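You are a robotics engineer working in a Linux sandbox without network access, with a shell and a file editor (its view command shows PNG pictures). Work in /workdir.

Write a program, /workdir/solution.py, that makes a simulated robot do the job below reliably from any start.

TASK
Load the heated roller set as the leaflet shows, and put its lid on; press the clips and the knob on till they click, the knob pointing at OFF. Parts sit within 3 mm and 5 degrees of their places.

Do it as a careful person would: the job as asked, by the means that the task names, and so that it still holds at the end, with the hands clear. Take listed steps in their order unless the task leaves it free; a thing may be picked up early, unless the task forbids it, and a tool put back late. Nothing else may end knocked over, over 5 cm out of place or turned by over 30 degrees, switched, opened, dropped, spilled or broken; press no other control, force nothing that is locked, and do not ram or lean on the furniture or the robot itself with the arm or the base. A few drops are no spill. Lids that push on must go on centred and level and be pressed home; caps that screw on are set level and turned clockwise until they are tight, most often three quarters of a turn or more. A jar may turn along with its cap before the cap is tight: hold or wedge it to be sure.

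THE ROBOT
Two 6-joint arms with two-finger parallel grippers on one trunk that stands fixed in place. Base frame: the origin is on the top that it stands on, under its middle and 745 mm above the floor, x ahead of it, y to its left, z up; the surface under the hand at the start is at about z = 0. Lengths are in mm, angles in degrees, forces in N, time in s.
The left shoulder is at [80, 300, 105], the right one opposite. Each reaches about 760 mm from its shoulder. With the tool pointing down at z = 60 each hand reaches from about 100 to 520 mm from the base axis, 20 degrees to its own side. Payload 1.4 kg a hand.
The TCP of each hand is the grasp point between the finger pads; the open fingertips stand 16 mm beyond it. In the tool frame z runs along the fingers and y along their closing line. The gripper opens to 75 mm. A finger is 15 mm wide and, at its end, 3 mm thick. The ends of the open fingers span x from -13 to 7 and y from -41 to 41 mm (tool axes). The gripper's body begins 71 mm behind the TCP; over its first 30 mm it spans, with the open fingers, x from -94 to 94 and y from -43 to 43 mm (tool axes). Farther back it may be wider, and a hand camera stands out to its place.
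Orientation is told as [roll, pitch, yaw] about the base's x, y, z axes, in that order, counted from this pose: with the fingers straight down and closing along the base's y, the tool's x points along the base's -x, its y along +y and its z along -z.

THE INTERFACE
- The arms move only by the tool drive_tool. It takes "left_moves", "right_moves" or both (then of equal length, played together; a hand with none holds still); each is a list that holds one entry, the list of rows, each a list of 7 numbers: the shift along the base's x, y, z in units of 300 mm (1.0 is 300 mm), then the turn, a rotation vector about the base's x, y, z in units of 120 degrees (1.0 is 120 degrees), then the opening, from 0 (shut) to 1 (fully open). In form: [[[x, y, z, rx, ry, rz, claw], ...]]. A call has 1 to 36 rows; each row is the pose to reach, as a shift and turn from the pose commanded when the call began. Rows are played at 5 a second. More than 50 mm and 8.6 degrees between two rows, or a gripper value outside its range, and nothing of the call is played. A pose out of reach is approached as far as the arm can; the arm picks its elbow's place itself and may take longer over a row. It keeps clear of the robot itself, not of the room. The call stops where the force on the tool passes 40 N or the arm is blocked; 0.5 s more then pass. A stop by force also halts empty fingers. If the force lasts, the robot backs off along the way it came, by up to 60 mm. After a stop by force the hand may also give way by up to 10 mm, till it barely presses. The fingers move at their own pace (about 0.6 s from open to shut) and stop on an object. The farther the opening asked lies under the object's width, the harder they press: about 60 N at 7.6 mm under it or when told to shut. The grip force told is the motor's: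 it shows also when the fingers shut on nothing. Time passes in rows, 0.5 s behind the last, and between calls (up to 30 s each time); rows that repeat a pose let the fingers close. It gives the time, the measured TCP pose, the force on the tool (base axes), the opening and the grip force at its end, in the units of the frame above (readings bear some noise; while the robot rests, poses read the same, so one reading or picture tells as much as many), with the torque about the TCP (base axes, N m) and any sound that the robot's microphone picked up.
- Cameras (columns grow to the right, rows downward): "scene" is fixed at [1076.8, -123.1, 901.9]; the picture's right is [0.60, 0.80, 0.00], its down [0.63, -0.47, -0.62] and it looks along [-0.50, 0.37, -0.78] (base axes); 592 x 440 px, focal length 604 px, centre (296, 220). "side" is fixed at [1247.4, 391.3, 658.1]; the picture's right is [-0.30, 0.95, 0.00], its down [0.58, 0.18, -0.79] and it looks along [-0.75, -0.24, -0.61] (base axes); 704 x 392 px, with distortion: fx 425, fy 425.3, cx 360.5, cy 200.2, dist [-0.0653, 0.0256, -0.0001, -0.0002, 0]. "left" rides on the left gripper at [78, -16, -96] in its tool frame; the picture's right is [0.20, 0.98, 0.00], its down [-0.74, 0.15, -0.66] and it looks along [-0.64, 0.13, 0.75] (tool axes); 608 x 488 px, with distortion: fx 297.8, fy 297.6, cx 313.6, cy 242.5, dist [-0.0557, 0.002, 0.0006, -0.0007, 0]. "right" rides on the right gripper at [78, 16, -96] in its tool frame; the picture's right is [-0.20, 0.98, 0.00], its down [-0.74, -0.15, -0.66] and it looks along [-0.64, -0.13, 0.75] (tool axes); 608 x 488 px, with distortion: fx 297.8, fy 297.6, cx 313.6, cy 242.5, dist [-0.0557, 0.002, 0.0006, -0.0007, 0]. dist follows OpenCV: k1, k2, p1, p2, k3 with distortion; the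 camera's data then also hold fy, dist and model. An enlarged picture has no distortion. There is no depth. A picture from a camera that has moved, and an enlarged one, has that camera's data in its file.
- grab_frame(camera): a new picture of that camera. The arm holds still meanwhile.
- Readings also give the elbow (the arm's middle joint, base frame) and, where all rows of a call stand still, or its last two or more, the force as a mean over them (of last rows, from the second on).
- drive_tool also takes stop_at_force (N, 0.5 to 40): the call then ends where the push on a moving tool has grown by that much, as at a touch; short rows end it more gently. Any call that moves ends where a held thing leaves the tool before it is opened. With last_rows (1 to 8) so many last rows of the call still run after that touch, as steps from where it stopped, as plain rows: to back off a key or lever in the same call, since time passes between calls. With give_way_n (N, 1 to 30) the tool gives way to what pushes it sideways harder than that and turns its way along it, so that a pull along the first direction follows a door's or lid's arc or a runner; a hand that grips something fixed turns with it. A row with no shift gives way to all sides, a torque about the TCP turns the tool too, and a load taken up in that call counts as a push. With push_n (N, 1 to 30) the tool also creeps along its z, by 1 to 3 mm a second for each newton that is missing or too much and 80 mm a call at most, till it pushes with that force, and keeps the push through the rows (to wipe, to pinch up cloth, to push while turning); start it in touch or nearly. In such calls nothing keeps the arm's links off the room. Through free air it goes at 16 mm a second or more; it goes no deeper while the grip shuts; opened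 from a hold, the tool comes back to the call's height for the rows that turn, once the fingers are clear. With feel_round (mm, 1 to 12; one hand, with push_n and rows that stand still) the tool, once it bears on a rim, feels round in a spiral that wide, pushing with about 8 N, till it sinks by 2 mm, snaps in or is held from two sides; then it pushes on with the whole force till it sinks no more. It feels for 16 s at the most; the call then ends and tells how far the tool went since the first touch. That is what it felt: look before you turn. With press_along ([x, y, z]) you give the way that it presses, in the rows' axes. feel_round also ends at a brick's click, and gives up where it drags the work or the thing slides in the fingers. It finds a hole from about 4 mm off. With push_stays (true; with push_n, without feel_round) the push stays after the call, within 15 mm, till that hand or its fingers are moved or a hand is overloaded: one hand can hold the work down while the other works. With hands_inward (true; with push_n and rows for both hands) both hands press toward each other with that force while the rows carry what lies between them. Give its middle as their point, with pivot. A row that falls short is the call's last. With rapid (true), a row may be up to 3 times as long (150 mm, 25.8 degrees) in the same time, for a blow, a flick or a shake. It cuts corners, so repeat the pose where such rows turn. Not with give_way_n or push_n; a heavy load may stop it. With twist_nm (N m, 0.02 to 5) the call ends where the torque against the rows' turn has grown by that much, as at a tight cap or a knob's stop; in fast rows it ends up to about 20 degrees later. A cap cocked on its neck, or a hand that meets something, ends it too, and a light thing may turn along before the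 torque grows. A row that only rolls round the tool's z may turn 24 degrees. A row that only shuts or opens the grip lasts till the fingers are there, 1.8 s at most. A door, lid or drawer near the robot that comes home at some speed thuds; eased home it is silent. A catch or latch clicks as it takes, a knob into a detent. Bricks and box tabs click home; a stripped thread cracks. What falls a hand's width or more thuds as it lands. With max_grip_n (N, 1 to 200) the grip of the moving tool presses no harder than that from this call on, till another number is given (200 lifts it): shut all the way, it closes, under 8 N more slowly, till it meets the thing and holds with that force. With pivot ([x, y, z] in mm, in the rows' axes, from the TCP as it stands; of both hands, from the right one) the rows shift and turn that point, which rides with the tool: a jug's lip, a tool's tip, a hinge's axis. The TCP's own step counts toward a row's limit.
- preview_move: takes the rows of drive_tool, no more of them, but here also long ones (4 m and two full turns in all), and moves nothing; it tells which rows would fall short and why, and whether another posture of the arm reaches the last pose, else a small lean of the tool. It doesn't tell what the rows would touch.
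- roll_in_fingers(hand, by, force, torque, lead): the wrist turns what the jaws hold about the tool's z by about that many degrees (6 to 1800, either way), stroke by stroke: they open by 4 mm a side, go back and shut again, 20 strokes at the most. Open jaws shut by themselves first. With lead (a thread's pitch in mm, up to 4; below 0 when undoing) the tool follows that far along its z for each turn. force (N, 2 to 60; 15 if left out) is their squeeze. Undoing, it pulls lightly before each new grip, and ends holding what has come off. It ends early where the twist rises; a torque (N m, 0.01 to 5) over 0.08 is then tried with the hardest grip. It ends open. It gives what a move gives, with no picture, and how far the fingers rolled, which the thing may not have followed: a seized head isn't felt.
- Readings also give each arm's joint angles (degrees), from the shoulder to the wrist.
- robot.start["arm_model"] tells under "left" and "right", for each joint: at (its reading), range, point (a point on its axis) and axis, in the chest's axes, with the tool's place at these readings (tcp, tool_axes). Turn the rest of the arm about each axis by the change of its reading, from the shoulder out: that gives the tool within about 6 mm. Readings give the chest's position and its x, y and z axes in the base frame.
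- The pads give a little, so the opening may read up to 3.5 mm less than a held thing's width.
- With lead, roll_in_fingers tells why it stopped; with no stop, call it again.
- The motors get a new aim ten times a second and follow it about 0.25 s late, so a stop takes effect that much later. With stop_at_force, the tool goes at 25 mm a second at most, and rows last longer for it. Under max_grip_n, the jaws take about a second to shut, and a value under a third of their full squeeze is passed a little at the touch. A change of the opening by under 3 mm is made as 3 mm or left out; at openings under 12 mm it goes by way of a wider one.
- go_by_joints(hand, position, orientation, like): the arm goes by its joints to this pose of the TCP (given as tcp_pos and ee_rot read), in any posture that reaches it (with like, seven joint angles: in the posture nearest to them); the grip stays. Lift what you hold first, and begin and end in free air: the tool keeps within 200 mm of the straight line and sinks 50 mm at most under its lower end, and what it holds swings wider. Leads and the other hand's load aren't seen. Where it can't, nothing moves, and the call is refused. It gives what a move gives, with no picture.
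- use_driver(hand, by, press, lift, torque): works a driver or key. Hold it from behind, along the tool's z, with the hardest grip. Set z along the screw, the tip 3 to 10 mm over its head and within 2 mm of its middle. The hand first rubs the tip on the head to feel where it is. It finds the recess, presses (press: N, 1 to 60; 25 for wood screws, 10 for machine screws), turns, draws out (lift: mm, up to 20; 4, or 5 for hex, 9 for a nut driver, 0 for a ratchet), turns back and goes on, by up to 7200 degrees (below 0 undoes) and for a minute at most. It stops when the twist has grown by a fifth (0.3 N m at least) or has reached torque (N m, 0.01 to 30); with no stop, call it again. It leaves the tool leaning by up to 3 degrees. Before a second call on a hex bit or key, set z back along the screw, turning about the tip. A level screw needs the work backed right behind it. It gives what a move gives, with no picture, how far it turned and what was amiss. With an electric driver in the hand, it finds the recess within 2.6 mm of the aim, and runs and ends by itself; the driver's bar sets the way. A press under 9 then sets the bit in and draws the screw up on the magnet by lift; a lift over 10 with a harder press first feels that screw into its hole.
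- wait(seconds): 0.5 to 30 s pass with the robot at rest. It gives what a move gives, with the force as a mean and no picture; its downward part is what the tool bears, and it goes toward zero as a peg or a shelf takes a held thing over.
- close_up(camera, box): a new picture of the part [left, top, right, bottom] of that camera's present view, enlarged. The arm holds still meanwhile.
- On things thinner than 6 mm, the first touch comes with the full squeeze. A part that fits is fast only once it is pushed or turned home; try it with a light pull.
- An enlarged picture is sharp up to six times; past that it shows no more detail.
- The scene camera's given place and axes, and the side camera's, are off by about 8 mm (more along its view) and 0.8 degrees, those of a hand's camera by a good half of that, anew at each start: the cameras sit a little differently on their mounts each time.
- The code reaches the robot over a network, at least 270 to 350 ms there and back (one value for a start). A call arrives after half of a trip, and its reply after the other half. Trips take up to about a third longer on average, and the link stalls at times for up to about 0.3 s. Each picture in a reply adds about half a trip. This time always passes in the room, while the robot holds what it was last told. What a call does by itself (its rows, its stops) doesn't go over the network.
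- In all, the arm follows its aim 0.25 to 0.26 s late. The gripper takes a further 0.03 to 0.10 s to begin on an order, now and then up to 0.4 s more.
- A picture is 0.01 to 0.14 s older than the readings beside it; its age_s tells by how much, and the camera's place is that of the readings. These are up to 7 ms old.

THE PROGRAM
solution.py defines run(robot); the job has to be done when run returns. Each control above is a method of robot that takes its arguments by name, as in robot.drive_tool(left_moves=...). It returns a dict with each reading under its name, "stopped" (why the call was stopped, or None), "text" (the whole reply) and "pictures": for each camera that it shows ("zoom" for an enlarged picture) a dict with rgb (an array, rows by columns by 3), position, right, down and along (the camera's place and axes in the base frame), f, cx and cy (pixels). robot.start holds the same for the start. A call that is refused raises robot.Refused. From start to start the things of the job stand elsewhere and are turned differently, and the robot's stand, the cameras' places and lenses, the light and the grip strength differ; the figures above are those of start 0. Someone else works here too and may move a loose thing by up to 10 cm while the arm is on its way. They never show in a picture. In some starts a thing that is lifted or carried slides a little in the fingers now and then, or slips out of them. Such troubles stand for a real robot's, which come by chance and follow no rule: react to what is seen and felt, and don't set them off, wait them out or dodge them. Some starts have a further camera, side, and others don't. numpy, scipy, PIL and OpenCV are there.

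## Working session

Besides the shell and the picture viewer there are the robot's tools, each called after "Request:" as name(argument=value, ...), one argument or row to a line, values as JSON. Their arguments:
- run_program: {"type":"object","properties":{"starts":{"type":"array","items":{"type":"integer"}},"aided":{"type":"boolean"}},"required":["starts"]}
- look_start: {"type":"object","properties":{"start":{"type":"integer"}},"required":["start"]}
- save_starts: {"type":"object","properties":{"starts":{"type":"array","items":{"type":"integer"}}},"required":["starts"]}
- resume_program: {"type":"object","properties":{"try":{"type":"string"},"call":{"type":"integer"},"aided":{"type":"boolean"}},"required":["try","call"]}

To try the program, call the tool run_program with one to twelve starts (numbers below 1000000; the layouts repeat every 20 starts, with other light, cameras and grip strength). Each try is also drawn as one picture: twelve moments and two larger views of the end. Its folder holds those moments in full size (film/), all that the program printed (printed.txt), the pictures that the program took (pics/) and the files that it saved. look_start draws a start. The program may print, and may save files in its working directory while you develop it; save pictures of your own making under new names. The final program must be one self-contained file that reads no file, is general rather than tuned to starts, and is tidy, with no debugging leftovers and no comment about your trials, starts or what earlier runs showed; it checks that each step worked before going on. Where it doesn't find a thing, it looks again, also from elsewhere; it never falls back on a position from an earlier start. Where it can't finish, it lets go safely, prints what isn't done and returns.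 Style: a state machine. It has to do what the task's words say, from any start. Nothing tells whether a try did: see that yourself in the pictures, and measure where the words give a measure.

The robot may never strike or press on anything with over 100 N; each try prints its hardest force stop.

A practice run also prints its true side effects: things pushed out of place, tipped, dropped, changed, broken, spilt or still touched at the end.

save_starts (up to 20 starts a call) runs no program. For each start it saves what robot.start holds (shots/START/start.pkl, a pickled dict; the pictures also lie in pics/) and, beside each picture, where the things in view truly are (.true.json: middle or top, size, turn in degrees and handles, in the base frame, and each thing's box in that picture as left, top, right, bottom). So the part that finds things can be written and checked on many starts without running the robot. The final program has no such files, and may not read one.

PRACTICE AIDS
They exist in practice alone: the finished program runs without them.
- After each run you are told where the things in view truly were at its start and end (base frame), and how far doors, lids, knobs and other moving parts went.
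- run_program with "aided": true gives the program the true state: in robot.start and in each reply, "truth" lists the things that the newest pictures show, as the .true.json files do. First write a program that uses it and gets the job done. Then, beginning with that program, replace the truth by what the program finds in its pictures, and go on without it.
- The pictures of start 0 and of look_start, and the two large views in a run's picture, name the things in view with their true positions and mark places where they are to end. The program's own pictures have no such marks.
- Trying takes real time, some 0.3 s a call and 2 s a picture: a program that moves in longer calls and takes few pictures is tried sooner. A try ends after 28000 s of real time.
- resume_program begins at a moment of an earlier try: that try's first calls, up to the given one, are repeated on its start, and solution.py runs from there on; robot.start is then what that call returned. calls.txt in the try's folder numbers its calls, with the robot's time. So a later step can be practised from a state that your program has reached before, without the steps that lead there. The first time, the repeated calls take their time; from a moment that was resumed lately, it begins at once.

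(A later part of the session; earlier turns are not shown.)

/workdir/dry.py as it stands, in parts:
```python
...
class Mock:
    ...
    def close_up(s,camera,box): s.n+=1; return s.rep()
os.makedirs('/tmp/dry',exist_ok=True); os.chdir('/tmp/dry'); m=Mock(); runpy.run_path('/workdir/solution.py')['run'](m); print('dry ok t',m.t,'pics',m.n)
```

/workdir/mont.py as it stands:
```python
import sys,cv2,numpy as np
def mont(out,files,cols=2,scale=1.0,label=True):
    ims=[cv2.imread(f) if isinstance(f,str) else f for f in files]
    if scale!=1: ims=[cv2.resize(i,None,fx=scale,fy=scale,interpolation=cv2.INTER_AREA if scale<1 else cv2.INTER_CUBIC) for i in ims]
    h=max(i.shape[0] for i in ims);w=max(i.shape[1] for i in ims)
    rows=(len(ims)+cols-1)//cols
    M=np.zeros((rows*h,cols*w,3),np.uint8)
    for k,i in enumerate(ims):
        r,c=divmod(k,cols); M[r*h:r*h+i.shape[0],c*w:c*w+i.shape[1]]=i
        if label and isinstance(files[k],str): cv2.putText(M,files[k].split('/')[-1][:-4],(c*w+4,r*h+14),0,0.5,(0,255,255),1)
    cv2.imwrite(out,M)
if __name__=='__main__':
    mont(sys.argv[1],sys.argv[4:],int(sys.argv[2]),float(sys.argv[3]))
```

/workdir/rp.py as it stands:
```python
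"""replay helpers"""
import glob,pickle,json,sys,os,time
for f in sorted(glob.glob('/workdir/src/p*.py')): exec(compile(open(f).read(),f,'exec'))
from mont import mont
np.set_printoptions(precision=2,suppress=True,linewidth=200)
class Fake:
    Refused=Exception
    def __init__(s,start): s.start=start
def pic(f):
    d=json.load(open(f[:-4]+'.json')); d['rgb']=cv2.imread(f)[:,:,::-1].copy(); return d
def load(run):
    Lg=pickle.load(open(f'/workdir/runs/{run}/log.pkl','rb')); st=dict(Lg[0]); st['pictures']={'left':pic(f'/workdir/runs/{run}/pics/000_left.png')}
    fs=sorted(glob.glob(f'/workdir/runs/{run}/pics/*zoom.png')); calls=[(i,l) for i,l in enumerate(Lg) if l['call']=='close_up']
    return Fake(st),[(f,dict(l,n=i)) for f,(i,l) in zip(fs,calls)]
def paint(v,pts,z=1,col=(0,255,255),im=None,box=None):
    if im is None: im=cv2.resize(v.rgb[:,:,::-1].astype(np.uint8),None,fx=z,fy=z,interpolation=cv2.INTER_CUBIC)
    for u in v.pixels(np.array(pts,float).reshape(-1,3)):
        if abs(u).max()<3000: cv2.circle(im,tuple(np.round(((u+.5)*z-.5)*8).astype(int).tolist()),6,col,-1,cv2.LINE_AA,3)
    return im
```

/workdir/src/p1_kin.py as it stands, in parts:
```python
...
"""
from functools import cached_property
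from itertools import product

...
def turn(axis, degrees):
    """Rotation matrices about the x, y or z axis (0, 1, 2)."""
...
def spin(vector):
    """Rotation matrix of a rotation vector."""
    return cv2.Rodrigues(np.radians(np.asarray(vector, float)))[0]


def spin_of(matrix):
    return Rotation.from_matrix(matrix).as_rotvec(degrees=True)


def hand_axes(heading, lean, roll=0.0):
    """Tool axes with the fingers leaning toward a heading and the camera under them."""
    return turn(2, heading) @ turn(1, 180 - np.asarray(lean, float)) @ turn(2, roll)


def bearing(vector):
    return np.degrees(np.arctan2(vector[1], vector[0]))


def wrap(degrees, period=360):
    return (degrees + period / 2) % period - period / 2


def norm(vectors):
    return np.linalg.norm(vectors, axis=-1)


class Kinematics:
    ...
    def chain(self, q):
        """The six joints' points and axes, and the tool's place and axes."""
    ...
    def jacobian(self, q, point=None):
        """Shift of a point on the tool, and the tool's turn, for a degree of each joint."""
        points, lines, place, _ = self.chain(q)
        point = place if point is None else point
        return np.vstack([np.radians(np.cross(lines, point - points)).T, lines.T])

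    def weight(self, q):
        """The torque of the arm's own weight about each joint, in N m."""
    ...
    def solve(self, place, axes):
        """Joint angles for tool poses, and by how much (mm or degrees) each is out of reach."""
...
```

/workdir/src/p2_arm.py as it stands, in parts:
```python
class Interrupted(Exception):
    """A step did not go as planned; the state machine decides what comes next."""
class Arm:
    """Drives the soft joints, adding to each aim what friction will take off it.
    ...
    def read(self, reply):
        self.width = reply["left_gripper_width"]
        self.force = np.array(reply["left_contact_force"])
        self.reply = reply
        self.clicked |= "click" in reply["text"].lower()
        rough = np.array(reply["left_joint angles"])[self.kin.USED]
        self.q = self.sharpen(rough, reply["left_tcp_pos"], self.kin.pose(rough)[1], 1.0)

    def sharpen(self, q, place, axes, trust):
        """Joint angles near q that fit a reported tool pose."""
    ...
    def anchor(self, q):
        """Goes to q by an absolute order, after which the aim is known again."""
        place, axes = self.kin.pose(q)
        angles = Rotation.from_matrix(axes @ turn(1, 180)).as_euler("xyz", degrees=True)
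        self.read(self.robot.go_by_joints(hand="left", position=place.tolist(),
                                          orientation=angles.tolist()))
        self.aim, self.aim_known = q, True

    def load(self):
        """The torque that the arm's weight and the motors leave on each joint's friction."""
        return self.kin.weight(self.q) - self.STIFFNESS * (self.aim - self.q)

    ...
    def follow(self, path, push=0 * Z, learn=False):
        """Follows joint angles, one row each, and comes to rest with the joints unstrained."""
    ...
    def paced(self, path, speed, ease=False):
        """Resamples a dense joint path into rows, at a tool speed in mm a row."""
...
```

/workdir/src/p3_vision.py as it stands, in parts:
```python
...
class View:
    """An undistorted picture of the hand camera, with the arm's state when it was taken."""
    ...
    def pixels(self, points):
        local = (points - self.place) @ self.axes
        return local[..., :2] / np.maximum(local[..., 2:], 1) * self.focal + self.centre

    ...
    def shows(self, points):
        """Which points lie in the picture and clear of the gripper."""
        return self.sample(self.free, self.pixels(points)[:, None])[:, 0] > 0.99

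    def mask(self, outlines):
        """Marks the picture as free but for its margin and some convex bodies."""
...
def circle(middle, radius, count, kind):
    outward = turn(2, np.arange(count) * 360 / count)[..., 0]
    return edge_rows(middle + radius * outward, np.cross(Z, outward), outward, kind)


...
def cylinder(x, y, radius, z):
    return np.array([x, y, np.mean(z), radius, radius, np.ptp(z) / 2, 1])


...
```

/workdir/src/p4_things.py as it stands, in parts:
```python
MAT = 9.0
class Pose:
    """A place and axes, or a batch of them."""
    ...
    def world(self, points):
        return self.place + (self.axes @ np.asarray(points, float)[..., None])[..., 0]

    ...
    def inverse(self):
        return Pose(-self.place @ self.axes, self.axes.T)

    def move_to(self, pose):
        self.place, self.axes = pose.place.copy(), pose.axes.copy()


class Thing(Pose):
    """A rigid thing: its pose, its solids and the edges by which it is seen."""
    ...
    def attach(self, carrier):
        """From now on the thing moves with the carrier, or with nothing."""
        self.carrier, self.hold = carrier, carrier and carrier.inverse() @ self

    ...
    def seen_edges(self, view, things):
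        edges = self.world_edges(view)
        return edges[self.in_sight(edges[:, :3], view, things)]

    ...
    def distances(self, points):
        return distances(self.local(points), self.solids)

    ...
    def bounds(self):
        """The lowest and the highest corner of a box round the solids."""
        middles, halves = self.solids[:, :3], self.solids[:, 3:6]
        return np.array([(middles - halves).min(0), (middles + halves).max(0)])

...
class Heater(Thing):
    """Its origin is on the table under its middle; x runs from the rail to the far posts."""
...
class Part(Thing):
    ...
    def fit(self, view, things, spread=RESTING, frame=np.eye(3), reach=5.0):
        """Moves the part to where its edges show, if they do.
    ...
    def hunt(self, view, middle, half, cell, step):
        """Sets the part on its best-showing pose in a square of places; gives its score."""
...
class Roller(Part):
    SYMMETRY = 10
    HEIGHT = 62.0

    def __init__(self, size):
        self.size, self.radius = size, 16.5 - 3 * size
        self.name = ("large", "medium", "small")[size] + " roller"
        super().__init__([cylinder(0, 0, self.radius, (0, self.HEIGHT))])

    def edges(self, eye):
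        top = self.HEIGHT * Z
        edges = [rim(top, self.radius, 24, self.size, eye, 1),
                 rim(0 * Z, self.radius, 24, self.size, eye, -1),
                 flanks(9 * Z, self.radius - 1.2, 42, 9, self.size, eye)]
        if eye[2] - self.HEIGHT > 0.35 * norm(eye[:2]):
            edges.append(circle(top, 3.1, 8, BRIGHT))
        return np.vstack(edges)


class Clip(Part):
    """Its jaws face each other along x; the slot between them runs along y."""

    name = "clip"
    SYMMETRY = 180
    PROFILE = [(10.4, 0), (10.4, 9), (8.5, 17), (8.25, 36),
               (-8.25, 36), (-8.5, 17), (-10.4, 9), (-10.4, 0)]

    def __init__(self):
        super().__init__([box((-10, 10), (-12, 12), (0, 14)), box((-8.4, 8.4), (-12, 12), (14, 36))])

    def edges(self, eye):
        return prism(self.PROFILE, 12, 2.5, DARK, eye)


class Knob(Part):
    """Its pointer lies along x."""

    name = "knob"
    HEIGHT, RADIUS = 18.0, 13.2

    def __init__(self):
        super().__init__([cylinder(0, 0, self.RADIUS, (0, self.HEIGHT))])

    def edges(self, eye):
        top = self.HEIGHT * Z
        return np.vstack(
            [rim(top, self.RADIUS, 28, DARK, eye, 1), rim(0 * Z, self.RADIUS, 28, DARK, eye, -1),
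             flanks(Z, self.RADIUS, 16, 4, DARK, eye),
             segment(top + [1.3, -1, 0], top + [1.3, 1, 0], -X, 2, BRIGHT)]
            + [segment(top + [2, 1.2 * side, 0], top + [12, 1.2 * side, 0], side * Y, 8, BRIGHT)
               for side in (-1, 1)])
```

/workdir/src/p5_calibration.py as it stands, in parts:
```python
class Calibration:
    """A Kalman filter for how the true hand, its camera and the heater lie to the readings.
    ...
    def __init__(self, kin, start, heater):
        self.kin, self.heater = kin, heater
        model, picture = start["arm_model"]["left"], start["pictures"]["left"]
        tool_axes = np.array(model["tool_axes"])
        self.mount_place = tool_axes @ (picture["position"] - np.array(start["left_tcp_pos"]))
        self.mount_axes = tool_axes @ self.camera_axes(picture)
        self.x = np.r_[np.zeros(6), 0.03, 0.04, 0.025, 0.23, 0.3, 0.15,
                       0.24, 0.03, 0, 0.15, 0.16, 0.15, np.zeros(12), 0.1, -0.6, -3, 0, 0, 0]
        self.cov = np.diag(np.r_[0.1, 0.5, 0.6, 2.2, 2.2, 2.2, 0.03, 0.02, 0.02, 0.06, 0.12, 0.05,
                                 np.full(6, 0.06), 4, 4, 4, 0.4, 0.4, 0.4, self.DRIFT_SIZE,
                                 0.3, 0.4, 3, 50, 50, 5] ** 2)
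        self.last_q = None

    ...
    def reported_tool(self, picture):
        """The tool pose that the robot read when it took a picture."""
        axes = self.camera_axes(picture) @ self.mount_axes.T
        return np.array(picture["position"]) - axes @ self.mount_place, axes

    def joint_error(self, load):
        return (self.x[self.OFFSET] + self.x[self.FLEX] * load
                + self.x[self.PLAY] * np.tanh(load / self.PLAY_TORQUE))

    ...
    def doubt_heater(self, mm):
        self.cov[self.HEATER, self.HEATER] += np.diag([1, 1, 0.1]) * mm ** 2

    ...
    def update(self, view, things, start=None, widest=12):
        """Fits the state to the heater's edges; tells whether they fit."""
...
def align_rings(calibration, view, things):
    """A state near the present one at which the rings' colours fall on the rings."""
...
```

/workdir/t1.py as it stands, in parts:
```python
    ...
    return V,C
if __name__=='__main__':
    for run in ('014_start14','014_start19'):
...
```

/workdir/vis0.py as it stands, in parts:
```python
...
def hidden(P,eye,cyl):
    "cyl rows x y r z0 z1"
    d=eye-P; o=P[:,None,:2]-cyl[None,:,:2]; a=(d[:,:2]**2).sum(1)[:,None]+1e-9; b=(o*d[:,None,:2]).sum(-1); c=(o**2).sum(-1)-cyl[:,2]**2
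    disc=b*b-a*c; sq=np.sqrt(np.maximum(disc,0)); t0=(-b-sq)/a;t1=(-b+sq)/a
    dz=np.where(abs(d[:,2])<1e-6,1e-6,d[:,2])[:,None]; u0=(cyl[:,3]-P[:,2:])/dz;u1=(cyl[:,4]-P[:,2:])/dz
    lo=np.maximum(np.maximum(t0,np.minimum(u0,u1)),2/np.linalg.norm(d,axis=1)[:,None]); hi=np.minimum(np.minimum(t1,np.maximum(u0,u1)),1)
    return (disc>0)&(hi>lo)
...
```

```bash
cd /workdir && cat > src/p6_pilot.py <<'EOF'


class Hand(Pose):
    """The gripper's shape in tool axes, and its true pose."""

    # Sections through a finger: z, least x, greatest x, thickness.
    FINGER = np.array([[16, -5, 5, 3], [11, -9, 6, 4], [6, -13, 6.5, 5.2], [-4, -22, 8, 7.7],
                       [-15, -31, 9.5, 10.5], [-28, -41, 11, 14], [-42, -52, 13, 17.5],
                       [-62, -90, 16, 23]])
    LENS, CAMERA = np.array([-0.64, 0.13, 0.75]), np.array([86, -17.5, -105])

    def finger(self, opening, side):
        return np.array([[[x, side * (opening / 2 + y), z] for y in (0, thickness)
                          for x in np.linspace(least, most, 4)]
                         for z, least, most, thickness in self.FINGER])

    def outlines(self, opening):
        """Convex bodies that hide the scene from the hand's camera."""
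        fingers = [self.finger(opening, side) for side in (-1, 1)]
        body = np.array(list(product((-90, 18), (-62, 62), (-60, -90))))
        pieces = [finger[span] for finger in fingers for span in (slice(0, 4), slice(3, 8))]
        return [self.world(piece.reshape(-1, 3)) for piece in pieces + [body]]

    def spheres(self, opening):
        """Middles, radii, and how much a millimetre of room counts at each."""
        fingers = np.concatenate([self.finger(opening, side) for side in (-1, 1)], 1)
        body = product(np.linspace(-90, 12, 5), np.linspace(-40, 40, 5), (-70, -100))
        cube = np.array(list(product((-11, 0, 11), repeat=3))) @ turn(1, -40).T
        stalk = np.linspace([-5, 0, -125], self.CAMERA, 7)
        groups = [(fingers[:5].reshape(-1, 3), 0, 4), (fingers[5:].reshape(-1, 3), 0, 1),
                  (list(body), 4, 1), (self.CAMERA + cube, 4, 1), (stalk, 7, 1),
                  ([[-44, 0, -125]], 32, 1), ([[-44, 0, -166]], 44, 1)]
        return np.array([[*middle, radius, worth] for middles, radius, worth in groups
                         for middle in middles])


class Pilot:
    """Moves the hand among the things in true poses, and looks at them."""

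    ROOM_WANTED = 15.0
    JOINT_SETS = np.array(list(product((0, 1), repeat=6)))

    def __init__(self, robot):
        self.robot, self.arm, self.hand, self.heater = robot, Arm(robot), Hand(), Heater()
        self.kin = self.arm.kin
        self.calibration = Calibration(self.kin, robot.start, self.heater)
        self.bench = Thing([box((-500, 1500), (-900, 900), (-100, MAT)),
                            cylinder(*self.kin.base[:2], 65, (0, 300)), cylinder(0, 0, 55, (0, 900))])
        self.leaflet = Thing([box((-185, 260), (-400, -120), (0, 110)),
                              box((-185, 260), (-400, -160), (110, 350))])
        self.leaflet.attach(self.heater)
        self.things = []
        self.sync()

    @property
    def held(self):
        return [thing for thing in self.things if thing.carrier is self.hand]

    def sync(self):
        """Brings the hand and all that is carried up to date."""
        self.hand.move_to(self.calibration.tool(self.arm.q, self.arm.load()))
        for thing in self.things + [self.leaflet]:
            if thing.carrier:
                thing.move_to(thing.carrier @ thing.hold)

    def picture(self):
        frame = self.robot.start["pictures"]["left"]["rgb"].shape
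        picture = self.robot.close_up(camera="left", box=[0, 0, frame[1], frame[0]])["pictures"]["zoom"]
        self.arm.q = self.arm.sharpen(self.arm.q, *self.calibration.reported_tool(picture), 0.05)
        view = View(picture, self.arm.q, self.arm.load(), self.arm.width)
        self.calibration.travel(view.q)
        self.place_view(view)
        return view

    def place_view(self, view):
        self.calibration.place_view(view)
        self.sync()
        view.mask(self.hand.outlines(view.width))

    def look(self):
        """Takes a picture and, where it shows the heater, corrects the calibration by it."""
        view, calibration = self.picture(), self.calibration
        view.heater_due = len(self.heater.seen_edges(view, self.things)) > 70
        view.heater_seen = calibration.update(view, self.things, widest=8)
        if view.heater_due and not view.heater_seen:
            cov = calibration.cov.copy()
            calibration.doubt_heater(4)
            start = align_rings(calibration, view, self.things)
            view.heater_seen = calibration.update(view, self.things, start)
            if not view.heater_seen:
                calibration.cov = cov
        self.place_view(view)
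        return view

    def shape(self, q, opening, loaded):
        """The spheres of the hand, the forearm and, if loaded, what is held, at joint angles."""
        spheres = self.hand.spheres(opening)
        for thing in self.held if loaded else []:
            skin = thing.hold.world(thing.skin)
            spheres = np.vstack([spheres, np.c_[skin, np.tile([0, 1.5], (len(skin), 1))]])
        tool = self.calibration.tool(q)
        middles = tool.place[:, None] + spheres[:, :3] @ np.swapaxes(tool.axes, 1, 2)
        joints = self.kin.chain(q)[0]
        forearm = np.linspace(joints[:, 3], joints[:, 2], 4, axis=1)
        return (np.concatenate([middles, forearm], 1), np.r_[spheres[:, 3], 44, 36, 36, 45],
                np.r_[spheres[:, 4], 1, 1, 1, 1])

    def room(self, q, opening=None, loaded=True, skip=()):
        """How far the hand keeps from everything at each row of joint angles, 30 at the most."""
        middles, radii, worth = self.shape(q, self.arm.width if opening is None else opening, loaded)
        gaps = np.full(middles.shape[:2], 80.0)
        for thing in [self.bench, self.leaflet] + self.things:
            if thing.carrier is not self.hand and thing not in skip:
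                local = thing.local(middles)
                outside = np.maximum(thing.bounds[0] - local, local - thing.bounds[1]).max(-1)
                near = outside < radii + 30 / worth
                gaps[near] = np.minimum(gaps[near], distances(local[near], thing.solids))
        return np.minimum(((gaps - radii) * worth).min(1), 30)

    def ease(self, q):
        """How comfortable postures are: nothing for a straight wrist and a bent elbow."""
        return -(0.05 * abs(q[..., 4] - 90) + 0.03 * abs(q[..., 5])
                 + 1.0 * np.maximum(0, 30 - q[..., 2]))

    def rate(self, poses, rise, opening, skip=()):
        """Scores poses that the hand comes down to from a rise above; below 0 is no good."""
        (low, short), (high, high_short) = (self.calibration.solve(poses + up * Z) for up in (0, rise))
        fine = np.maximum(short, high_short) < 0.1
        scores = np.full(fine.shape, -100.0)
        if fine.any():
            room = np.minimum(*(self.room(q[fine], opening, False, skip) for q in (low, high)))
            comfort = np.minimum(self.ease(low[fine]), self.ease(high[fine]))
            scores[fine] = np.where(room > 4, np.minimum(room, 22) + 30 + comfort, room - 5)
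        return scores

    def drive(self, rows, push=0 * Z, learn=False):
        stopped = self.arm.follow(rows, push, learn)
        self.sync()
        if stopped:
            raise Interrupted(f"the arm was stopped: {stopped}")

    def raised(self, q, level):
        """A path straight up from q, till the hand and what it holds are above a level."""
        middles, radii, _ = self.shape(q[None], self.arm.width, True)
        rise = max(0, level - (middles[0, :, 2] - radii).min())
        return self.calibration.solve(self.calibration.tool(q) + np.linspace(0, rise, 8)[:, None] * Z)[0]

    def is_clear(self, path):
        """Whether a path has the room wanted, or gains it quickly from its ends."""
        room = self.room(path)
        gone = np.r_[0, np.cumsum(norm(np.diff(self.kin.pose(path)[0], axis=0)))]
        wanted = np.minimum(np.minimum(room[0] + 0.4 * gone, room[-1] + 0.4 * (gone[-1] - gone)),
                            self.ROOM_WANTED)
        return (room > wanted - 1).all()

    def travel(self, goal):
        """Goes to joint angles: up as far as needed, across, and down."""
        if not self.arm.aim_known:
            self.drive(self.arm.paced(self.raised(self.arm.q, 135), 20))
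            self.arm.anchor(self.arm.q)
        home = self.calibration.solve(Pose(self.kin.base + [310, -70, 250], hand_axes(-13, 35)))[0]
        for by_home, level in product((0, 1), (0, 65, 95, 135, 175)):
            up, down = self.raised(self.arm.q, level), self.raised(goal, level)[::-1]
            stops = [up[-1]] + [home] * by_home + [down[0]]
            across = np.vstack([np.linspace(a, b, int(abs(b - a).max() / 3) + 3)
                                for a, b in zip(stops, stops[1:])])
            upright = all(self.room(leg).min() > min(self.room(leg[[end]])[0], 5) - 2
                          for leg, end in ((up, 0), (down, -1)))
            if upright and self.is_clear(across):
                rows = [self.arm.paced(leg, speed, ease=True)
                        for leg, speed in ((up, 25), (across, 40), (down, 22))
                        if abs(leg[-1] - leg[0]).max() > 0.3]
                return self.drive(np.vstack(rows + [goal]), learn=not self.arm.payload)
        raise Interrupted("there is no clear way")

    def go(self, pose):
        self.travel(self.calibration.solve(pose)[0])

    def slide(self, pose, speed=12, push=0 * Z):
        """Goes straight to a pose."""
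        now, shares = self.calibration.tool(self.arm.q), np.linspace(0, 1, 8)[:, None]
        swings = Rotation.from_rotvec(shares * spin_of(pose.axes @ now.axes.T), degrees=True)
        line = Pose(now.place + shares * (pose.place - now.place), swings.as_matrix() @ now.axes)
        self.drive(self.arm.paced(self.calibration.solve(line)[0], speed, ease=True), push)

    def settle(self, pose, point=0 * Z, within=0.6, tries=5):
        """Brings a point on the tool to its place for a pose, by as few joints as will do."""
        care = np.array([1, 1, 0.35, 0.35, 0.35, 0.35])

        def miss(now):
            return care * np.r_[pose.world(point) - now.world(point), spin_of(pose.axes @ now.axes.T)]

        for _ in range(tries):
            if norm(miss(self.hand)[:3]) < within:
                return
            now = self.calibration.tool(self.arm.q)
            true = self.arm.q + self.calibration.joint_error(self.kin.weight(self.arm.q))
            moves = (care[:, None] * self.kin.jacobian(true, now.world(point))) * self.JOINT_SETS[:, None]
            steps = (np.linalg.pinv(moves, 1e-3) @ miss(now))[..., None]
            scatter = norm(norm(np.swapaxes(moves, 1, 2)) * self.arm.SCATTER)
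            costs = norm(miss(now) - (moves @ steps)[..., 0]) ** 2 + 0.3 * scatter ** 2
            self.drive([self.arm.q + steps[costs[1:].argmin() + 1, :, 0]])

    def grip(self, opening):
        self.arm.grip(opening)
        self.sync()

    def look_at(self, target, heading, lean, distance=230):
        """Looks at a point, as nearly from a heading, lean and distance as reach and room allow."""
        changes = np.array(list(product(range(-60, 61, 15), range(-24, 41, 8), (-40, 0, 40, 90))))
        axes = hand_axes(heading + changes[:, 0], lean + changes[:, 1])
        sight = turn(1, 20) @ self.hand.LENS
        spots = self.calibration.mount_place + (distance + changes[:, 2:]) * sight
        q, short = self.calibration.solve(Pose(target - (axes @ spots[..., None])[..., 0], axes))
        order = [i for i in np.argsort(norm(changes / [20, 8, 45])) if short[i] < 0.1]
        for first in range(0, len(order), 30):
            batch = q[order[first:first + 30]]
            roomy = batch[self.room(batch) > 22]
            if len(roomy):
                self.travel(roomy[0])
                break
        return self.look()
EOF
cat > src/p7_task.py <<'EOF'


class Job:
    """One part to be put on its seat, which is given in the heater's axes."""

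    def __init__(self, make, seat, entry):
        self.make, self.seat, self.entry = make, Pose(seat), entry
        self.name = make().name
        self.failures = 0


class Loader:
    """The state machine. Each state is a method that returns the next one."""

    HOVER = 38.0
    MAX_FAILURES = 6

    def __init__(self, robot):
        self.pilot = Pilot(robot)
        self.arm, self.hand, self.heater = self.pilot.arm, self.pilot.hand, self.pilot.heater
        self.things = self.pilot.things
        self.jobs = (
            [Job(partial(Roller, size), post, 45) for size in range(3)
             for post in Heater.POSTS[size][::-1]]
            + [Job(Clip, slot, 21) for slot in Heater.SLOTS] + [Job(Knob, Heater.SPINDLE, 12)])
        self.part = self.grasp_pose = self.put_pose = None
        self.searches = 0

    @property
    def job(self):
        return self.jobs[0]

    def run(self):
        state = self.find_heater
        while state:
            try:
                state = state()
            except Interrupted as trouble:
                state = self.count(trouble)

    def count(self, trouble):
        print(f"{self.job.name}: {trouble}")
        self.job.failures += 1
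        return self.recover if self.job.failures < self.MAX_FAILURES else None

    def loose(self, name=None):
        return [thing for thing in self.things if isinstance(thing, Part) and not thing.carrier
                and name in (None, thing.name)]

    # Finding things

    def find_heater(self):
        pilot, calibration = self.pilot, self.pilot.calibration
        if self.heater in self.things:
            self.things.remove(self.heater)
        for heading, reach in ((-20, 400), (-20, 340), (5, 400), (-45, 400), (-20, 460)):
            place = pilot.kin.base + turn(2, heading) @ [reach, 0, 190]
            q = calibration.solve(Pose(place, hand_axes(heading, 22)))[0]
            if self.arm.aim_known:
                pilot.drive(self.arm.paced(np.linspace(self.arm.q, q, 10), 35, ease=True))
            else:
                self.arm.anchor(q)
            view = pilot.picture()
            score, rough = find_heater(view)
            if score > 0.15:
                calibration.x[calibration.HEATER] = rough
                calibration.doubt_heater(30)
                pilot.place_view(view)
                if calibration.update(view, [], align_rings(calibration, view, [])):
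                    self.things.append(self.heater)
                    pilot.sync()
                    return self.calibrate
        raise Interrupted("the heater is not to be seen")

    def calibrate(self):
        """Looks at the posts from all sides, which shows how hand and camera truly lie."""
        seen = 0
        for x, heading, lean, distance in ((20, -40, 20, 260), (0, -85, 15, 240), (60, -30, 45, 280),
                                           (90, -10, 55, 230), (0, 10, 25, 250), (-30, 40, 15, 230),
                                           (-70, -10, 5, 230)):
            target = self.heater.world([x, 0, Heater.DECK])
            seen += self.pilot.look_at(target, heading, lean, distance).heater_seen
        if seen < 4:
            raise Interrupted("the heater's rings were not seen well enough")
        return self.search

    def search(self):
        """Looks over the bench till it has seen all the parts that are still to go on."""
        spots = [(430, 270, -20, 10), (600, 280, -10, 30), (320, 240, -70, 0), (240, 240, -90, 0),
                 (240, 110, -90, 0), (330, 110, -70, 0), (450, 40, -40, 20), (680, 240, -10, 45)]
        swing = (0, 35, -30)[self.searches % 3]
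        self.searches += 1
        for x, y, heading, lean in spots:
            view = self.pilot.look_at(np.array([x, y, 30]), heading + swing, lean + abs(swing) / 3)
            self.review(view)
            for job in {job.name: job for job in self.missing()}.values():
                self.discover(view, job.make)
            if not self.missing():
                break
        if not self.loose(self.job.name):
            raise Interrupted("none was found")
        return self.choose

    def missing(self):
        return [job for job in self.jobs
                if len(self.loose(job.name)) < sum(other.name == job.name for other in self.jobs)]

    def discover(self, view, make):
        """Adds the parts of one kind that a view shows standing on the bench."""
        probe, found = make(), []
        tiles = np.array(list(product(range(120, 821, 40), range(-40, 381, 40), [MAT])))
        tiles = tiles[view.shows(tiles + probe.bounds.mean(0)) & (norm(tiles - view.place) < 400)]
        for tile in tiles:
            if probe.hunt(view, tile, 20, 4, probe.SYMMETRY if isinstance(probe, Knob) else 30) > 0.2:
                found.append((probe.hunt(view, probe.place, 4.5, 1.5, 12), probe + 0))
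        for _, pose in sorted(found, key=lambda item: -item[0]):
            part = make()
            part.move_to(pose)
            if all(thing.distances(part.world(part.skin)).min() > -3 for thing in self.things):
                fitting, in_sight = part.fit(view, self.things, reach=3)
                if fitting > 0.6 and in_sight > 0.6:
                    self.things.append(part)

    def locate(self, view, part):
        """Fits a part that rests on the bench; tells whether it is there, or None if hidden."""
        before = part + 0
        if part.axes[2, 2] > 0.9:
            part.move_to(Pose(part.place * [1, 1, 0] + MAT * Z, turn(2, bearing(part.axes[:, 0]))))
        fitting, in_sight = part.fit(view, self.things)
        if fitting > 0.55 and in_sight > 0.35:
            return True
        part.move_to(before)
        return False if in_sight > 0.7 and fitting < 0.35 else None

    def review(self, view):
        """Forgets the loose parts that are no longer where they were; tells whether all are."""
        gone = [part for part in self.loose()
                if norm(part.place - view.place) < 330 and self.locate(view, part) is False]
        for part in gone:
            self.things.remove(part)
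        return not gone

    # Fetching a part

    def choose(self):
        """Picks the part and the grasp that leave most room where it lies and where it goes."""
        if not self.jobs:
            return None
        job, best = self.job, 0
        probe = job.make()
        leans, spins = np.meshgrid(probe.LEANS, probe.SPINS, indexing="ij")
        grasps = Pose(turn(2, spins) @ probe.GRASP, hand_axes(spins, leans))
        seat = self.heater @ job.seat + probe.SHALLOWEST * Z
        putting = self.pilot.rate(seat @ grasps, job.entry + 6 - probe.SHALLOWEST, probe.width + probe.RELEASE)
        alike = (spins[0][:, None] - spins[0]) % probe.SYMMETRY == 0
        putting = np.where(alike, putting[:, None], -100).max(-1)
        usable = putting > 0
        grasps = Pose(grasps.place[usable], grasps.axes[usable])
        for part in self.loose(job.name):
            taking = self.pilot.rate(part @ grasps, self.HOVER, part.width + 16)
            scores = np.where(taking > 0, 60 + taking + putting[usable] - 0.35 * leans[usable], 0)
            if scores.size and scores.max() > best:
                best, self.part = scores.max(), part
                self.grasp_pose = Pose(grasps.place[scores.argmax()], grasps.axes[scores.argmax()])
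        if not best:
            raise Interrupted("none is within reach")
        return self.approach

    def approach(self):
        pilot, part = self.pilot, self.part
        self.arm.opening = part.width + 16
        for rise in (self.HOVER, 0):
            target = part @ self.grasp_pose + rise * Z
            pilot.go(target) if rise else pilot.slide(target)
            view = pilot.look()
            if not self.review(view) or not self.locate(view, part):
                if part in self.things:
                    self.things.remove(part)
                raise Interrupted("things are not where they were")
        return self.grasp

    def grasp(self):
        pilot, part = self.pilot, self.part
        pilot.settle(part @ self.grasp_pose, within=1.2, tries=3)
        pilot.grip(0)
        if abs(self.arm.width - part.width + 1.5) > 4.5:
            raise Interrupted("the fingers did not close on it")
        part.attach(self.hand)
        part.hold.place[1] -= part.hold.world(self.grasp_pose.place)[1]
        pilot.slide(self.hand + 25 * Z)
        self.check_hold(pilot.look())
        return self.carry

    def check_hold(self, view):
        """Measures how the part lies between the fingers."""
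        part = self.part
        if self.arm.width > part.width - 7:
            for spread, reach in (([2.5, 1, 2.5, 0.7, 2, 0.7], 4), ([6, 1.5, 6, 1, 10, 1], 10)):
                if part.fit(view, self.things, np.array(spread), self.hand.axes, reach)[0] > 0.55:
                    return part.attach(self.hand)
        raise Interrupted("it is not between the fingers as it should be")

    # Putting it on

    def tool_for(self, height, spin_by):
        """The tool pose that holds the part upright at a height over its seat."""
        return (self.heater @ self.job.seat @ Pose(height * Z, turn(2, spin_by))
                @ self.part.hold.inverse())

    def carry(self):
        pilot, part, job = self.pilot, self.part, self.job
        spins = np.arange(0, 360, part.SYMMETRY)
        scores = pilot.rate(self.tool_for(part.SHALLOWEST, spins), job.entry + 6 - part.SHALLOWEST,
                            part.width + part.RELEASE)
        if scores.max() < 0:
            raise Interrupted("it cannot be put on as it is held")
        self.spin = spins[scores.argmax()]
        over = self.tool_for(job.entry + 25, self.spin)
        back = over.axes[:, 2] * [1, 1, 0]
        pilot.go(over + -100 * back * norm(back))
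        view = pilot.look()
        self.check_hold(view)
        if not view.heater_seen and not pilot.look_at(self.heater.world([0, 0, 50]), -20, 25).heater_seen:
            raise Interrupted("the heater is not where it was")
        return self.align

    def align(self):
        pilot, part, job = self.pilot, self.part, self.job
        pilot.go(self.tool_for(job.entry + 7, self.spin))
        self.check_hold(pilot.look())
        pilot.settle(self.tool_for(job.entry + 3.5, self.spin), part.hold.place)
        return self.insert

    def insert(self):
        pilot, part, job = self.pilot, self.part, self.job
        heights = np.arange(part.DEEPEST, part.SHALLOWEST + 1, 2.0)
        poses = self.tool_for(0, self.spin) + heights[:, None] * Z
        roomy = pilot.rate(poses, 0, part.width + part.RELEASE) > 0
        height = heights[roomy][0] if roomy.any() else part.SHALLOWEST
        pilot.settle(self.tool_for(job.entry - 5, self.spin), part.hold.place, tries=1)
        pilot.slide(self.tool_for(height, self.spin), speed=8)
        pilot.calibration.doubt_heater(0.3)
        self.check_hold(pilot.look())
        off = (self.heater @ job.seat).local(part.place)
        if norm(off[:2]) > 3 or off[2] > job.entry - 4:
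            raise Interrupted("it did not go on")
        return self.release

    def release(self):
        pilot, part, job = self.pilot, self.part, self.job
        pilot.grip(self.arm.width + part.RELEASE + 1.5)
        part.move_to(self.heater @ job.seat)
        part.attach(self.heater)
        pilot.drive(self.arm.paced(pilot.raised(self.arm.q, part.place[2] + part.bounds[1, 2] + 15), 12))
        return self.verify

    def verify(self):
        pilot, part, job = self.pilot, self.part, self.job
        seat = self.heater @ job.seat
        view = pilot.look_at(part.world(part.bounds.mean(0)), bearing(self.hand.axes[:, 2]), 30, 170)
        fitting, in_sight = part.fit(view, self.things, np.array([1.5, 1.5, 4, 1.5, 1.5, 3]))
        print("verify", job.name, fitting, in_sight, (self.heater @ job.seat).local(part.place))
        self.jobs.pop(0)
        return self.choose

    def recover(self):
        return None


def run(robot):
    Loader(robot).run()
EOF
python3 - <<'EOF'
s=open('/workdir/src/p1_kin.py').read()
s=s.replace('import cached_property\n','import cached_property, partial\n'); open('/workdir/src/p1_kin.py','w').write(s)
s=open('/workdir/src/p4_things.py').read()
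s=s.replace('''    SYMMETRY = 10
    HEIGHT = 62.0
''','''    SYMMETRY = 10
    HEIGHT = 62.0
    GRASP, LEANS, SPINS = np.array([0, 0, 52]), range(20, 73, 4), range(0, 360, 10)
    RELEASE, DEEPEST, SHALLOWEST = 10, 4, 30
''')
s=s.replace('''        self.name = ("large"''','''        self.width = 2 * self.radius
        self.name = ("large"''')
s=s.replace('''    name = "clip"
    SYMMETRY = 180
''','''    name, width = "clip", 24.0
    SYMMETRY = 180
    GRASP, LEANS, SPINS = np.array([-4, 0, 33]), range(16, 61, 4), (0, 180)
    RELEASE, DEEPEST, SHALLOWEST = 3, 6, 12
''')
s=s.replace('''    name = "knob"
    HEIGHT, RADIUS = 18.0, 13.2
''','''    name, width = "knob", 26.5
    HEIGHT, RADIUS = 18.0, 13.2
    GRASP, LEANS, SPINS = np.array([-2, 0, 21]), (12, 16), range(0, 360, 10)
    RELEASE, DEEPEST, SHALLOWEST = 8, 4, 4
''')
open('/workdir/src/p4_things.py','w').write(s)
EOF
cat runs/014_start14/pics/000_left.json; cat runs/014_start14/pics/003_zoom.json
```

```text
{"position": [320.7, 276.6, 212.7], "right": [-0.2106, 0.9773, -0.0205], "down": [0.7399, 0.1731, 0.65], "along": [0.6388, 0.1218, -0.7597], "f": 297.8, "cx": 313.6, "cy": 242.5, "fy": 297.6, "dist": [-0.0557, 0.002, 0.0006, -0.0007, 0], "model": "radial", "age_s": 0.038}{"position": [363.9, 180.6, 234.5], "right": [0.0642, 0.9957, -0.0663], "down": [0.4978, 0.0256, 0.8669], "along": [0.8649, -0.0887, -0.4941], "f": 262.7, "cx": 313.9, "cy": 242.3, "age_s": 0.021}
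```

```bash
cd /workdir && cat > sim.py <<'EOF'
"""rough offline mock: python3 sim.py START [exp files]"""
from rp import *
COL=[(120,70,170),(235,100,140),(50,170,165)]
class Refused(Exception): pass
class Sim:
    Refused=Refused
    def __init__(s,n):
        s.start=pickle.load(open(f'/workdir/shots/{n}/start.pkl','rb')); s.rng=np.random.default_rng(n); s.t=0; s.pics=0; s.calls=0
        s.arm=Arm(s); s.kin=s.arm.kin; s.q=s.arm.q.copy(); s.aim=s.q.copy(); s.cmd=Pose(*s.kin.pose(s.q)); s.width=75.
        s.H=Heater(); s.C=Calibration(s.kin,s.start,s.H); sd=np.sqrt(np.diag(s.C.cov)); sd[24:30]=0; s.C.x=s.C.x+0.7*sd*s.rng.normal(size=36)
        T=[t for f in glob.glob(f'/workdir/shots/{n}/pics/*.true.json') for t in json.load(open(f))['things']]
        h=[t for t in T if 'heater' in t['name']][0]; s.C.x[33:]=[*h['centre'][:2],wrap(h['yaw']-180)]; s.H.move_to(Pose([*h['centre'][:2],0],turn(2,wrap(h['yaw']-180))))
        s.parts=[]
        def add(p,x,y,a=0): p.move_to(s.H@Pose([x,y,MAT],turn(2,a))); s.parts.append(p)
        for i in range(3):
            for j in range(4): add(Roller((i+j)%3),-205-66*i,-58+66*j)
        for i in range(4): add(Clip(),-60+60*i,145,(-5,6,-8,5)[i])
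        add(Knob(),-125,145,-40)
        if 'Lid' in globals(): add(Lid(),275,40,90)
        s.hand=Hand(); s.held=None; s.sound=''; s.worst=99
    def true(s):
        s.load=s.kin.weight(s.q)-Arm.STIFFNESS*(s.aim-s.q); s.hand.move_to(s.C.tool(s.q,s.load))
        if s.held: s.held.move_to(s.hand@s.held.hold)
    def step(s,aim):
        s.aim=aim; g=Arm.FRICTION_PER_LOAD*abs(s.kin.weight(s.q)); q=np.clip(s.q,aim-Arm.FRICTION[0]-g,aim+Arm.FRICTION[1]+g)
        s.q=q+(abs(q-s.q)>.03)*np.minimum(Arm.SCATTER*.5,abs(q-s.q))*s.rng.normal(size=6); s.true()
        sp=s.hand.spheres(s.width); P=s.hand.world(sp[:,:3])
        for t in [s.H]+s.parts:
            if t is not s.held:
                d=(t.distances(P)-sp[:,3]).min()
                if d<-1 and d<s.worst-1: print('   SIM touch',getattr(t,'name','heater'),t.place,round(d,1),'call',s.calls); s.worst=d
    def rep(s):
        s.calls+=1; d={k:v for k,v in s.start.items() if k!='pictures'}; p,R=s.kin.pose(s.q); s.worst=99
        d.update({'left_tcp_pos':list(np.round(p,1)),'left_joint angles':list(np.round(np.insert(s.q,2,0),1)),'time':s.t,'text':s.sound,'left_gripper_width':s.width,'stopped':None}); s.sound=''; return d
    def grip(s,w):
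        if s.held and w>s.width+1:
            p=s.held; s.held=None; l=s.H.local(p.place); seats=np.vstack([Heater.POSTS.reshape(-1,3),Heater.SLOTS,Heater.SPINDLE,[38,0,51]]); k=norm((seats-l)[:,:2]).argmin()
            print('   SIM released',p.name,'off',l-seats[k],'tilt %.1f'%np.degrees(np.arccos(p.axes[2,2])),'yaw %.1f'%bearing(s.H.axes.T@p.axes[:,0]),'t %.0f'%s.t)
            if norm((seats[k]-l)[:2])<4: p.move_to(s.H@Pose(seats[k]))
            else: p.move_to(Pose(p.place*[1,1,0]+MAT*Z,turn(2,bearing(p.axes[:,0]))))
        if not s.held and w<s.width:
            for p in s.parts:
                if p.distances(s.hand.world([[0,0,k] for k in (0,5,10)])).min()<0 and w<p.width:
                    s.held=p; p.attach(s.hand); y=p.hold.world([0,0,p.GRASP[2]])[1]; p.hold.place[1]-=y; print('   SIM grasp',p.name,s.H.local(p.place),'side %.1f'%y,'lean %.0f'%np.degrees(np.arccos(-s.hand.axes[2,2])),'heading %.0f'%bearing(s.hand.axes[:,2]))
        s.width=max(w,s.held.width-1.5 if s.held else 0)
    def drive_tool(s,left_moves,**k):
        r=np.array(left_moves[0]); assert 1<=len(r)<=36; pr=np.zeros(7); c0=s.cmd
        for w in r:
            assert norm(w[:3]-pr[:3])*300<=50 and norm(spin_of(spin(w[3:6]*120)@spin(pr[3:6]*120).T))<=8.6 and 0<=w[6]<=1; pr=w
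            s.cmd=Pose(c0.place+w[:3]*300,spin(w[3:6]*120)@c0.axes); s.grip(w[6]*75); s.step(s.kin.solve(s.cmd.place,s.cmd.axes)[0])
        s.t+=len(r)*.2+.85; return s.rep()
    def go_by_joints(s,hand,position,orientation,**k):
        s.cmd=Pose(position,Rotation.from_euler('xyz',orientation,degrees=True).as_matrix()@turn(1,180)); s.step(s.kin.solve(s.cmd.place,s.cmd.axes)[0]); s.t+=1.5; return s.rep()
    def wait(s,seconds): s.t+=seconds; return s.rep()
    def close_up(s,camera,box):
        s.true(); s.pics+=1; s.t+=.5; K=2
        v=View(dict(rgb=np.zeros((486*K,608*K,3)),f=262.7*K,cx=313.9*K,cy=242.3*K),s.q,s.load,s.width); s.C.place_view(v); im=np.full((486*K,608*K,3),(130,133,140),np.uint8)
        def hull(P,c):
            P=np.array(P,float).reshape(-1,3); z=(P-v.place)@v.axes[:,2]
            if z.max()<12: return
            if z.min()<10:
                a,b=P[z>=10],P[z<10]; za,zb=z[z>=10],z[z<10]; P=np.vstack([a,(a[:,None]+(b-a[:,None])*((za[:,None]-10)/(za[:,None]-zb))[...,None]).reshape(-1,3)])
            cv2.fillConvexPoly(im,cv2.convexHull(np.int32(np.round(v.pixels(P)*4))),tuple(int(x) for x in c),shift=2)
        def cyl(t,c,r,z0,z1,col): hull(t.world(np.vstack([circle(np.array([c[0],c[1],z]),r,40,0)[:,:3] for z in (z0,z1)])),col)
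        def bx(t,x,y,z,col): hull(t.world(np.array(list(product(x,y,z)))),col)
        bx(s.H,(-155,155),(-95,95),(9,51),(225,220,205)); bx(s.H,(-70,146),(-83,83),(51,51),(160,162,170)); cyl(s.H,Heater.SPINDLE,8.3,51.4,51.4,(90,90,95)); items=[]
        for size in range(3):
            for p in Heater.POSTS[size]:
                cyl(s.H,p,Heater.RING_RADII[size],51.2,51.2,COL[size])
                if not any(norm(t.place-s.H.world(p))<1 for t in s.parts): items.append((s.H.world(p),lambda p=p,size=size:cyl(s.H,p,Heater.POST_RADII[size],51,95,(190,185,180))))
        def draw(t):
            if isinstance(t,Roller):
                c=np.array(COL[t.size]); cyl(t,(0,0),t.radius,0,4,c*.7); cyl(t,(0,0),t.radius-1.2,4,58,c*.7); cyl(t,(0,0),t.radius,58,62,c*.7)
                if t.local(v.place)[2]>62: cyl(t,(0,0),t.radius,62,62,c); cyl(t,(0,0),3,62,62,(250,250,250))
            elif isinstance(t,Clip):
                for a,b in zip(Clip.PROFILE[:3],Clip.PROFILE[1:4]): hull(t.world([[x*k,y,z] for x,z in (a,b) for k in (-1,1) for y in (-12,12)]),(30,30,32))
            elif isinstance(t,Knob): cyl(t,(0,0),13.2,0,18,(60,60,62)); bx(t,(1.3,13),(-1.2,1.2),(18,18),(230,230,230))
            else:
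                old=im.copy(); hx,hy=t.bounds[1,:2]; bx(t,(-hx,hx),(-hy,hy),(0,74),(150,110,190)); im[:]=cv2.addWeighted(old,.65,im,.35,0); cyl(t,(0,0),8.5,74,90,(90,50,130)); cyl(t,(0,0),11,90,96,(110,65,160))
        items+=[(t.place,lambda t=t:draw(t)) for t in s.parts]
        for _,f in sorted(items,key=lambda i:-norm((i[0]-v.place)[:2])): f()
        for o in s.hand.outlines(s.width): hull(o,(45,43,42))
        im=cv2.resize(im,(608,486),interpolation=cv2.INTER_AREA); im=np.clip(im+s.rng.normal(0,2,im.shape),0,255).astype(np.uint8); cv2.imwrite('/tmp/dry/%03d.png'%s.pics,im[:,:,::-1])
        p,R=s.kin.pose(s.q); A=R@s.C.mount_axes; s.calls+=1
        return dict(stopped=None,text='',pictures=dict(zoom=dict(rgb=im,f=262.7,cx=313.9,cy=242.3,position=list(p+R@s.C.mount_place),right=A[:,0],down=A[:,1],along=A[:,2])))
if __name__=='__main__':
    os.makedirs('/tmp/dry',exist_ok=True); sim=Sim(int(sys.argv[1]))
    for f in sys.argv[2:]: exec(compile(open(f).read(),f,'exec'))
    os.chdir('/tmp/dry'); t0=time.process_time(); run(sim); print('sim time %.0f pics %d calls %d cpu %.0f'%(sim.t,sim.pics,sim.calls,time.process_time()-t0))
EOF
cat > exp/log.py <<'EOF'


import pickle, time, traceback
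np.set_printoptions(precision=1, suppress=True, linewidth=200)
class Logged:
    def __init__(s, robot):
        s.r = robot; s.start = robot.start; s.Refused = robot.Refused; s.time = 0
        s.log = [dict({k: v for k, v in robot.start.items() if k != 'pictures'}, call='start')]
    def __getattr__(s, name):
        def call(**k):
            r = getattr(s.r, name)(**k)
            d = {a: b for a, b in r.items() if a != 'pictures'}; d['call'] = name; d['args'] = k
            s.log.append(d); s.time = r.get('time', s.time)
            if r.get('stopped'): print('STOPPED', len(s.log) - 1, r['stopped'])
            for line in r.get('text', '').split('\n'):
                if any(w in line for w in ('sound', 'click', 'thud', 'hear')): print('SOUND', len(s.log) - 1, line)
            return r
        return call
    def save(s): pickle.dump(s.log, open('log.pkl', 'wb'))
STATES = 'find_heater calibrate search choose approach grasp carry align insert release verify recover press'.split()
def traced(robot, cls=None):
    cls = cls or Loader
    for name in [n for n in STATES if hasattr(cls, n)]:
        def wrapped(self, f=getattr(cls, name), name=name):
            print('[%d %.0fs] %s' % (len(robot.log) - 1, robot.time, name), flush=True); return f(self)
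        wrapped.__name__ = name; setattr(cls, name, wrapped)
def run(robot):
    robot = Logged(robot); traced(robot)
    try: Loader(robot).run()
    except Exception: traceback.print_exc(); print(traceback.format_exc())
    finally: robot.save()
EOF
time python3 sim.py 15 exp/log.py 2>&1 | tail -60
```

```text
[0 0s] find_heater
[2 2s] calibrate
[16 27s] search
[26 45s] choose
[26 45s] approach
[30 53s] grasp
   SIM grasp large roller [-205.  140.    9.] side -0.0 lean 56 heading -82
[33 57s] carry
[35 64s] align
[38 69s] insert
[41 74s] release
   SIM released large roller off [1.5 1.  4.7] tilt 0.4 yaw 62.3 t 74
[43 78s] verify
verify large roller 1.0 0.6428571428571429 [-0.9  0.3  0.4]
[45 81s] choose
[45 81s] approach
[49 88s] grasp
   SIM grasp large roller [-205.  -58.    9.] side -0.6 lean 44 heading 19
[52 92s] carry
[54 97s] align
[61 110s] insert
large roller: it did not go on
[64 115s] recover
sim time 115 pics 26 calls 64 cpu 7
real	0m7.082s
user	0m7.088s
sys	0m0.128s
```

```bash
cd /workdir && cat > /tmp/d1.py <<'EOF'
_d=Pilot.drive
def drive(self,*a,**k):
    _d(self,*a,**k)
    if sim.held and self.held: print('      true',sim.H.local(sim.held.place),'believed',self.heater.local(self.held[0].place),'dq',np.round(self.arm.q-np.array(a[0])[-1],2).tolist(), len(a[0]))
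Pilot.drive=drive
EOF
python3 sim.py 15 exp/log.py /tmp/d1.py 2>&1 | tail -32
```

```text
[33 57s] carry
      true [ 52.8 -28.8 122.7] believed [ 52.8 -28.9 122.9] dq [0.03, -0.1, -0.01, -0.27, 0.25, 0.36] 22
[35 64s] align
      true [116.5 -50.7  99.9] believed [116.2 -50.6 100. ] dq [-0.09, 0.51, -0.63, 0.53, 0.05, 0.2] 4
      true [116.2 -51.8 100.3] believed [115.8 -51.7 100.2] dq [-0.01, 0.0, 0.0, 0.01, 0.07, 0.01] 1
[38 69s] insert
      true [116.1 -51.8  94.7] believed [115.7 -51.6  94.6] dq [-0.0, -0.3, -0.04, 0.06, -0.0, -0.18] 1
      true [117.5 -51.   55.9] believed [117.2 -50.9  55.8] dq [-0.11, -0.0, -0.07, -0.13, -0.03, 0.18] 6
[41 74s] release
   SIM released large roller off [1.5 1.  4.7] tilt 0.4 yaw 62.3 t 74
[43 78s] verify
verify large roller 1.0 0.6428571428571429 [-0.9  0.3  0.4]
[45 81s] choose
[45 81s] approach
[49 88s] grasp
   SIM grasp large roller [-205.  -58.    9.] side -0.6 lean 44 heading 19
      true [-205.5  -58.6   33.9] believed [-205.2  -58.3   34.1] dq [0.08, -0.02, 0.03, -0.13, 0.0, -0.03] 4
[52 92s] carry
      true [ 18.3 -37.4 121.5] believed [ 18.2 -37.1 121.5] dq [-0.16, 0.1, -0.23, 0.0, -0.41, -0.61] 12
[54 97s] align
      true [ 66.  -53.9 104.3] believed [ 65.5 -53.7 104.5] dq [0.09, 0.25, -0.63, -0.01, 0.07, -0.19] 4
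      true [ 65.5 -53.1 101.8] believed [ 64.6 -52.8 102. ] dq [0.0, -0.17, -0.05, -0.14, 0.02, 0.24] 1
      true [ 65.5 -53.1 101.5] believed [ 64.6 -52.8 101.8] dq [0.0, -0.18, 0.01, -0.18, 0.0, 0.19] 1
      true [ 65.5 -53.1 101.5] believed [ 64.6 -52.8 101.8] dq [0.0, -0.18, 0.0, -0.17, 0.0, 0.18] 1
      true [ 65.5 -53.1 101.5] believed [ 64.6 -52.8 101.8] dq [0.0, -0.18, 0.0, -0.17, 0.0, 0.18] 1
      true [ 65.5 -53.1 101.5] believed [ 64.6 -52.8 101.8] dq [0.0, -0.18, 0.0, -0.17, 0.0, 0.18] 1
[61 110s] insert
      true [ 65.5 -53.   92.4] believed [ 64.6 -52.8  92.6] dq [0.0, -0.11, -0.0, -0.17, 0.0, 0.19] 1
      true [ 63.9 -52.3  54.2] believed [ 62.9 -52.   54.3] dq [0.07, 0.04, -0.08, 0.27, 0.11, -0.26] 6
large roller: it did not go on
[64 115s] recover
sim time 115 pics 26 calls 64 cpu 7
```

```bash
cd /workdir && python3 mont.py v/a.png 3 0.7 /tmp/dry/021.png /tmp/dry/023.png /tmp/dry/024.png /tmp/dry/025.png /tmp/dry/026.png /tmp/dry/011.png
```

```text
(no output)
```

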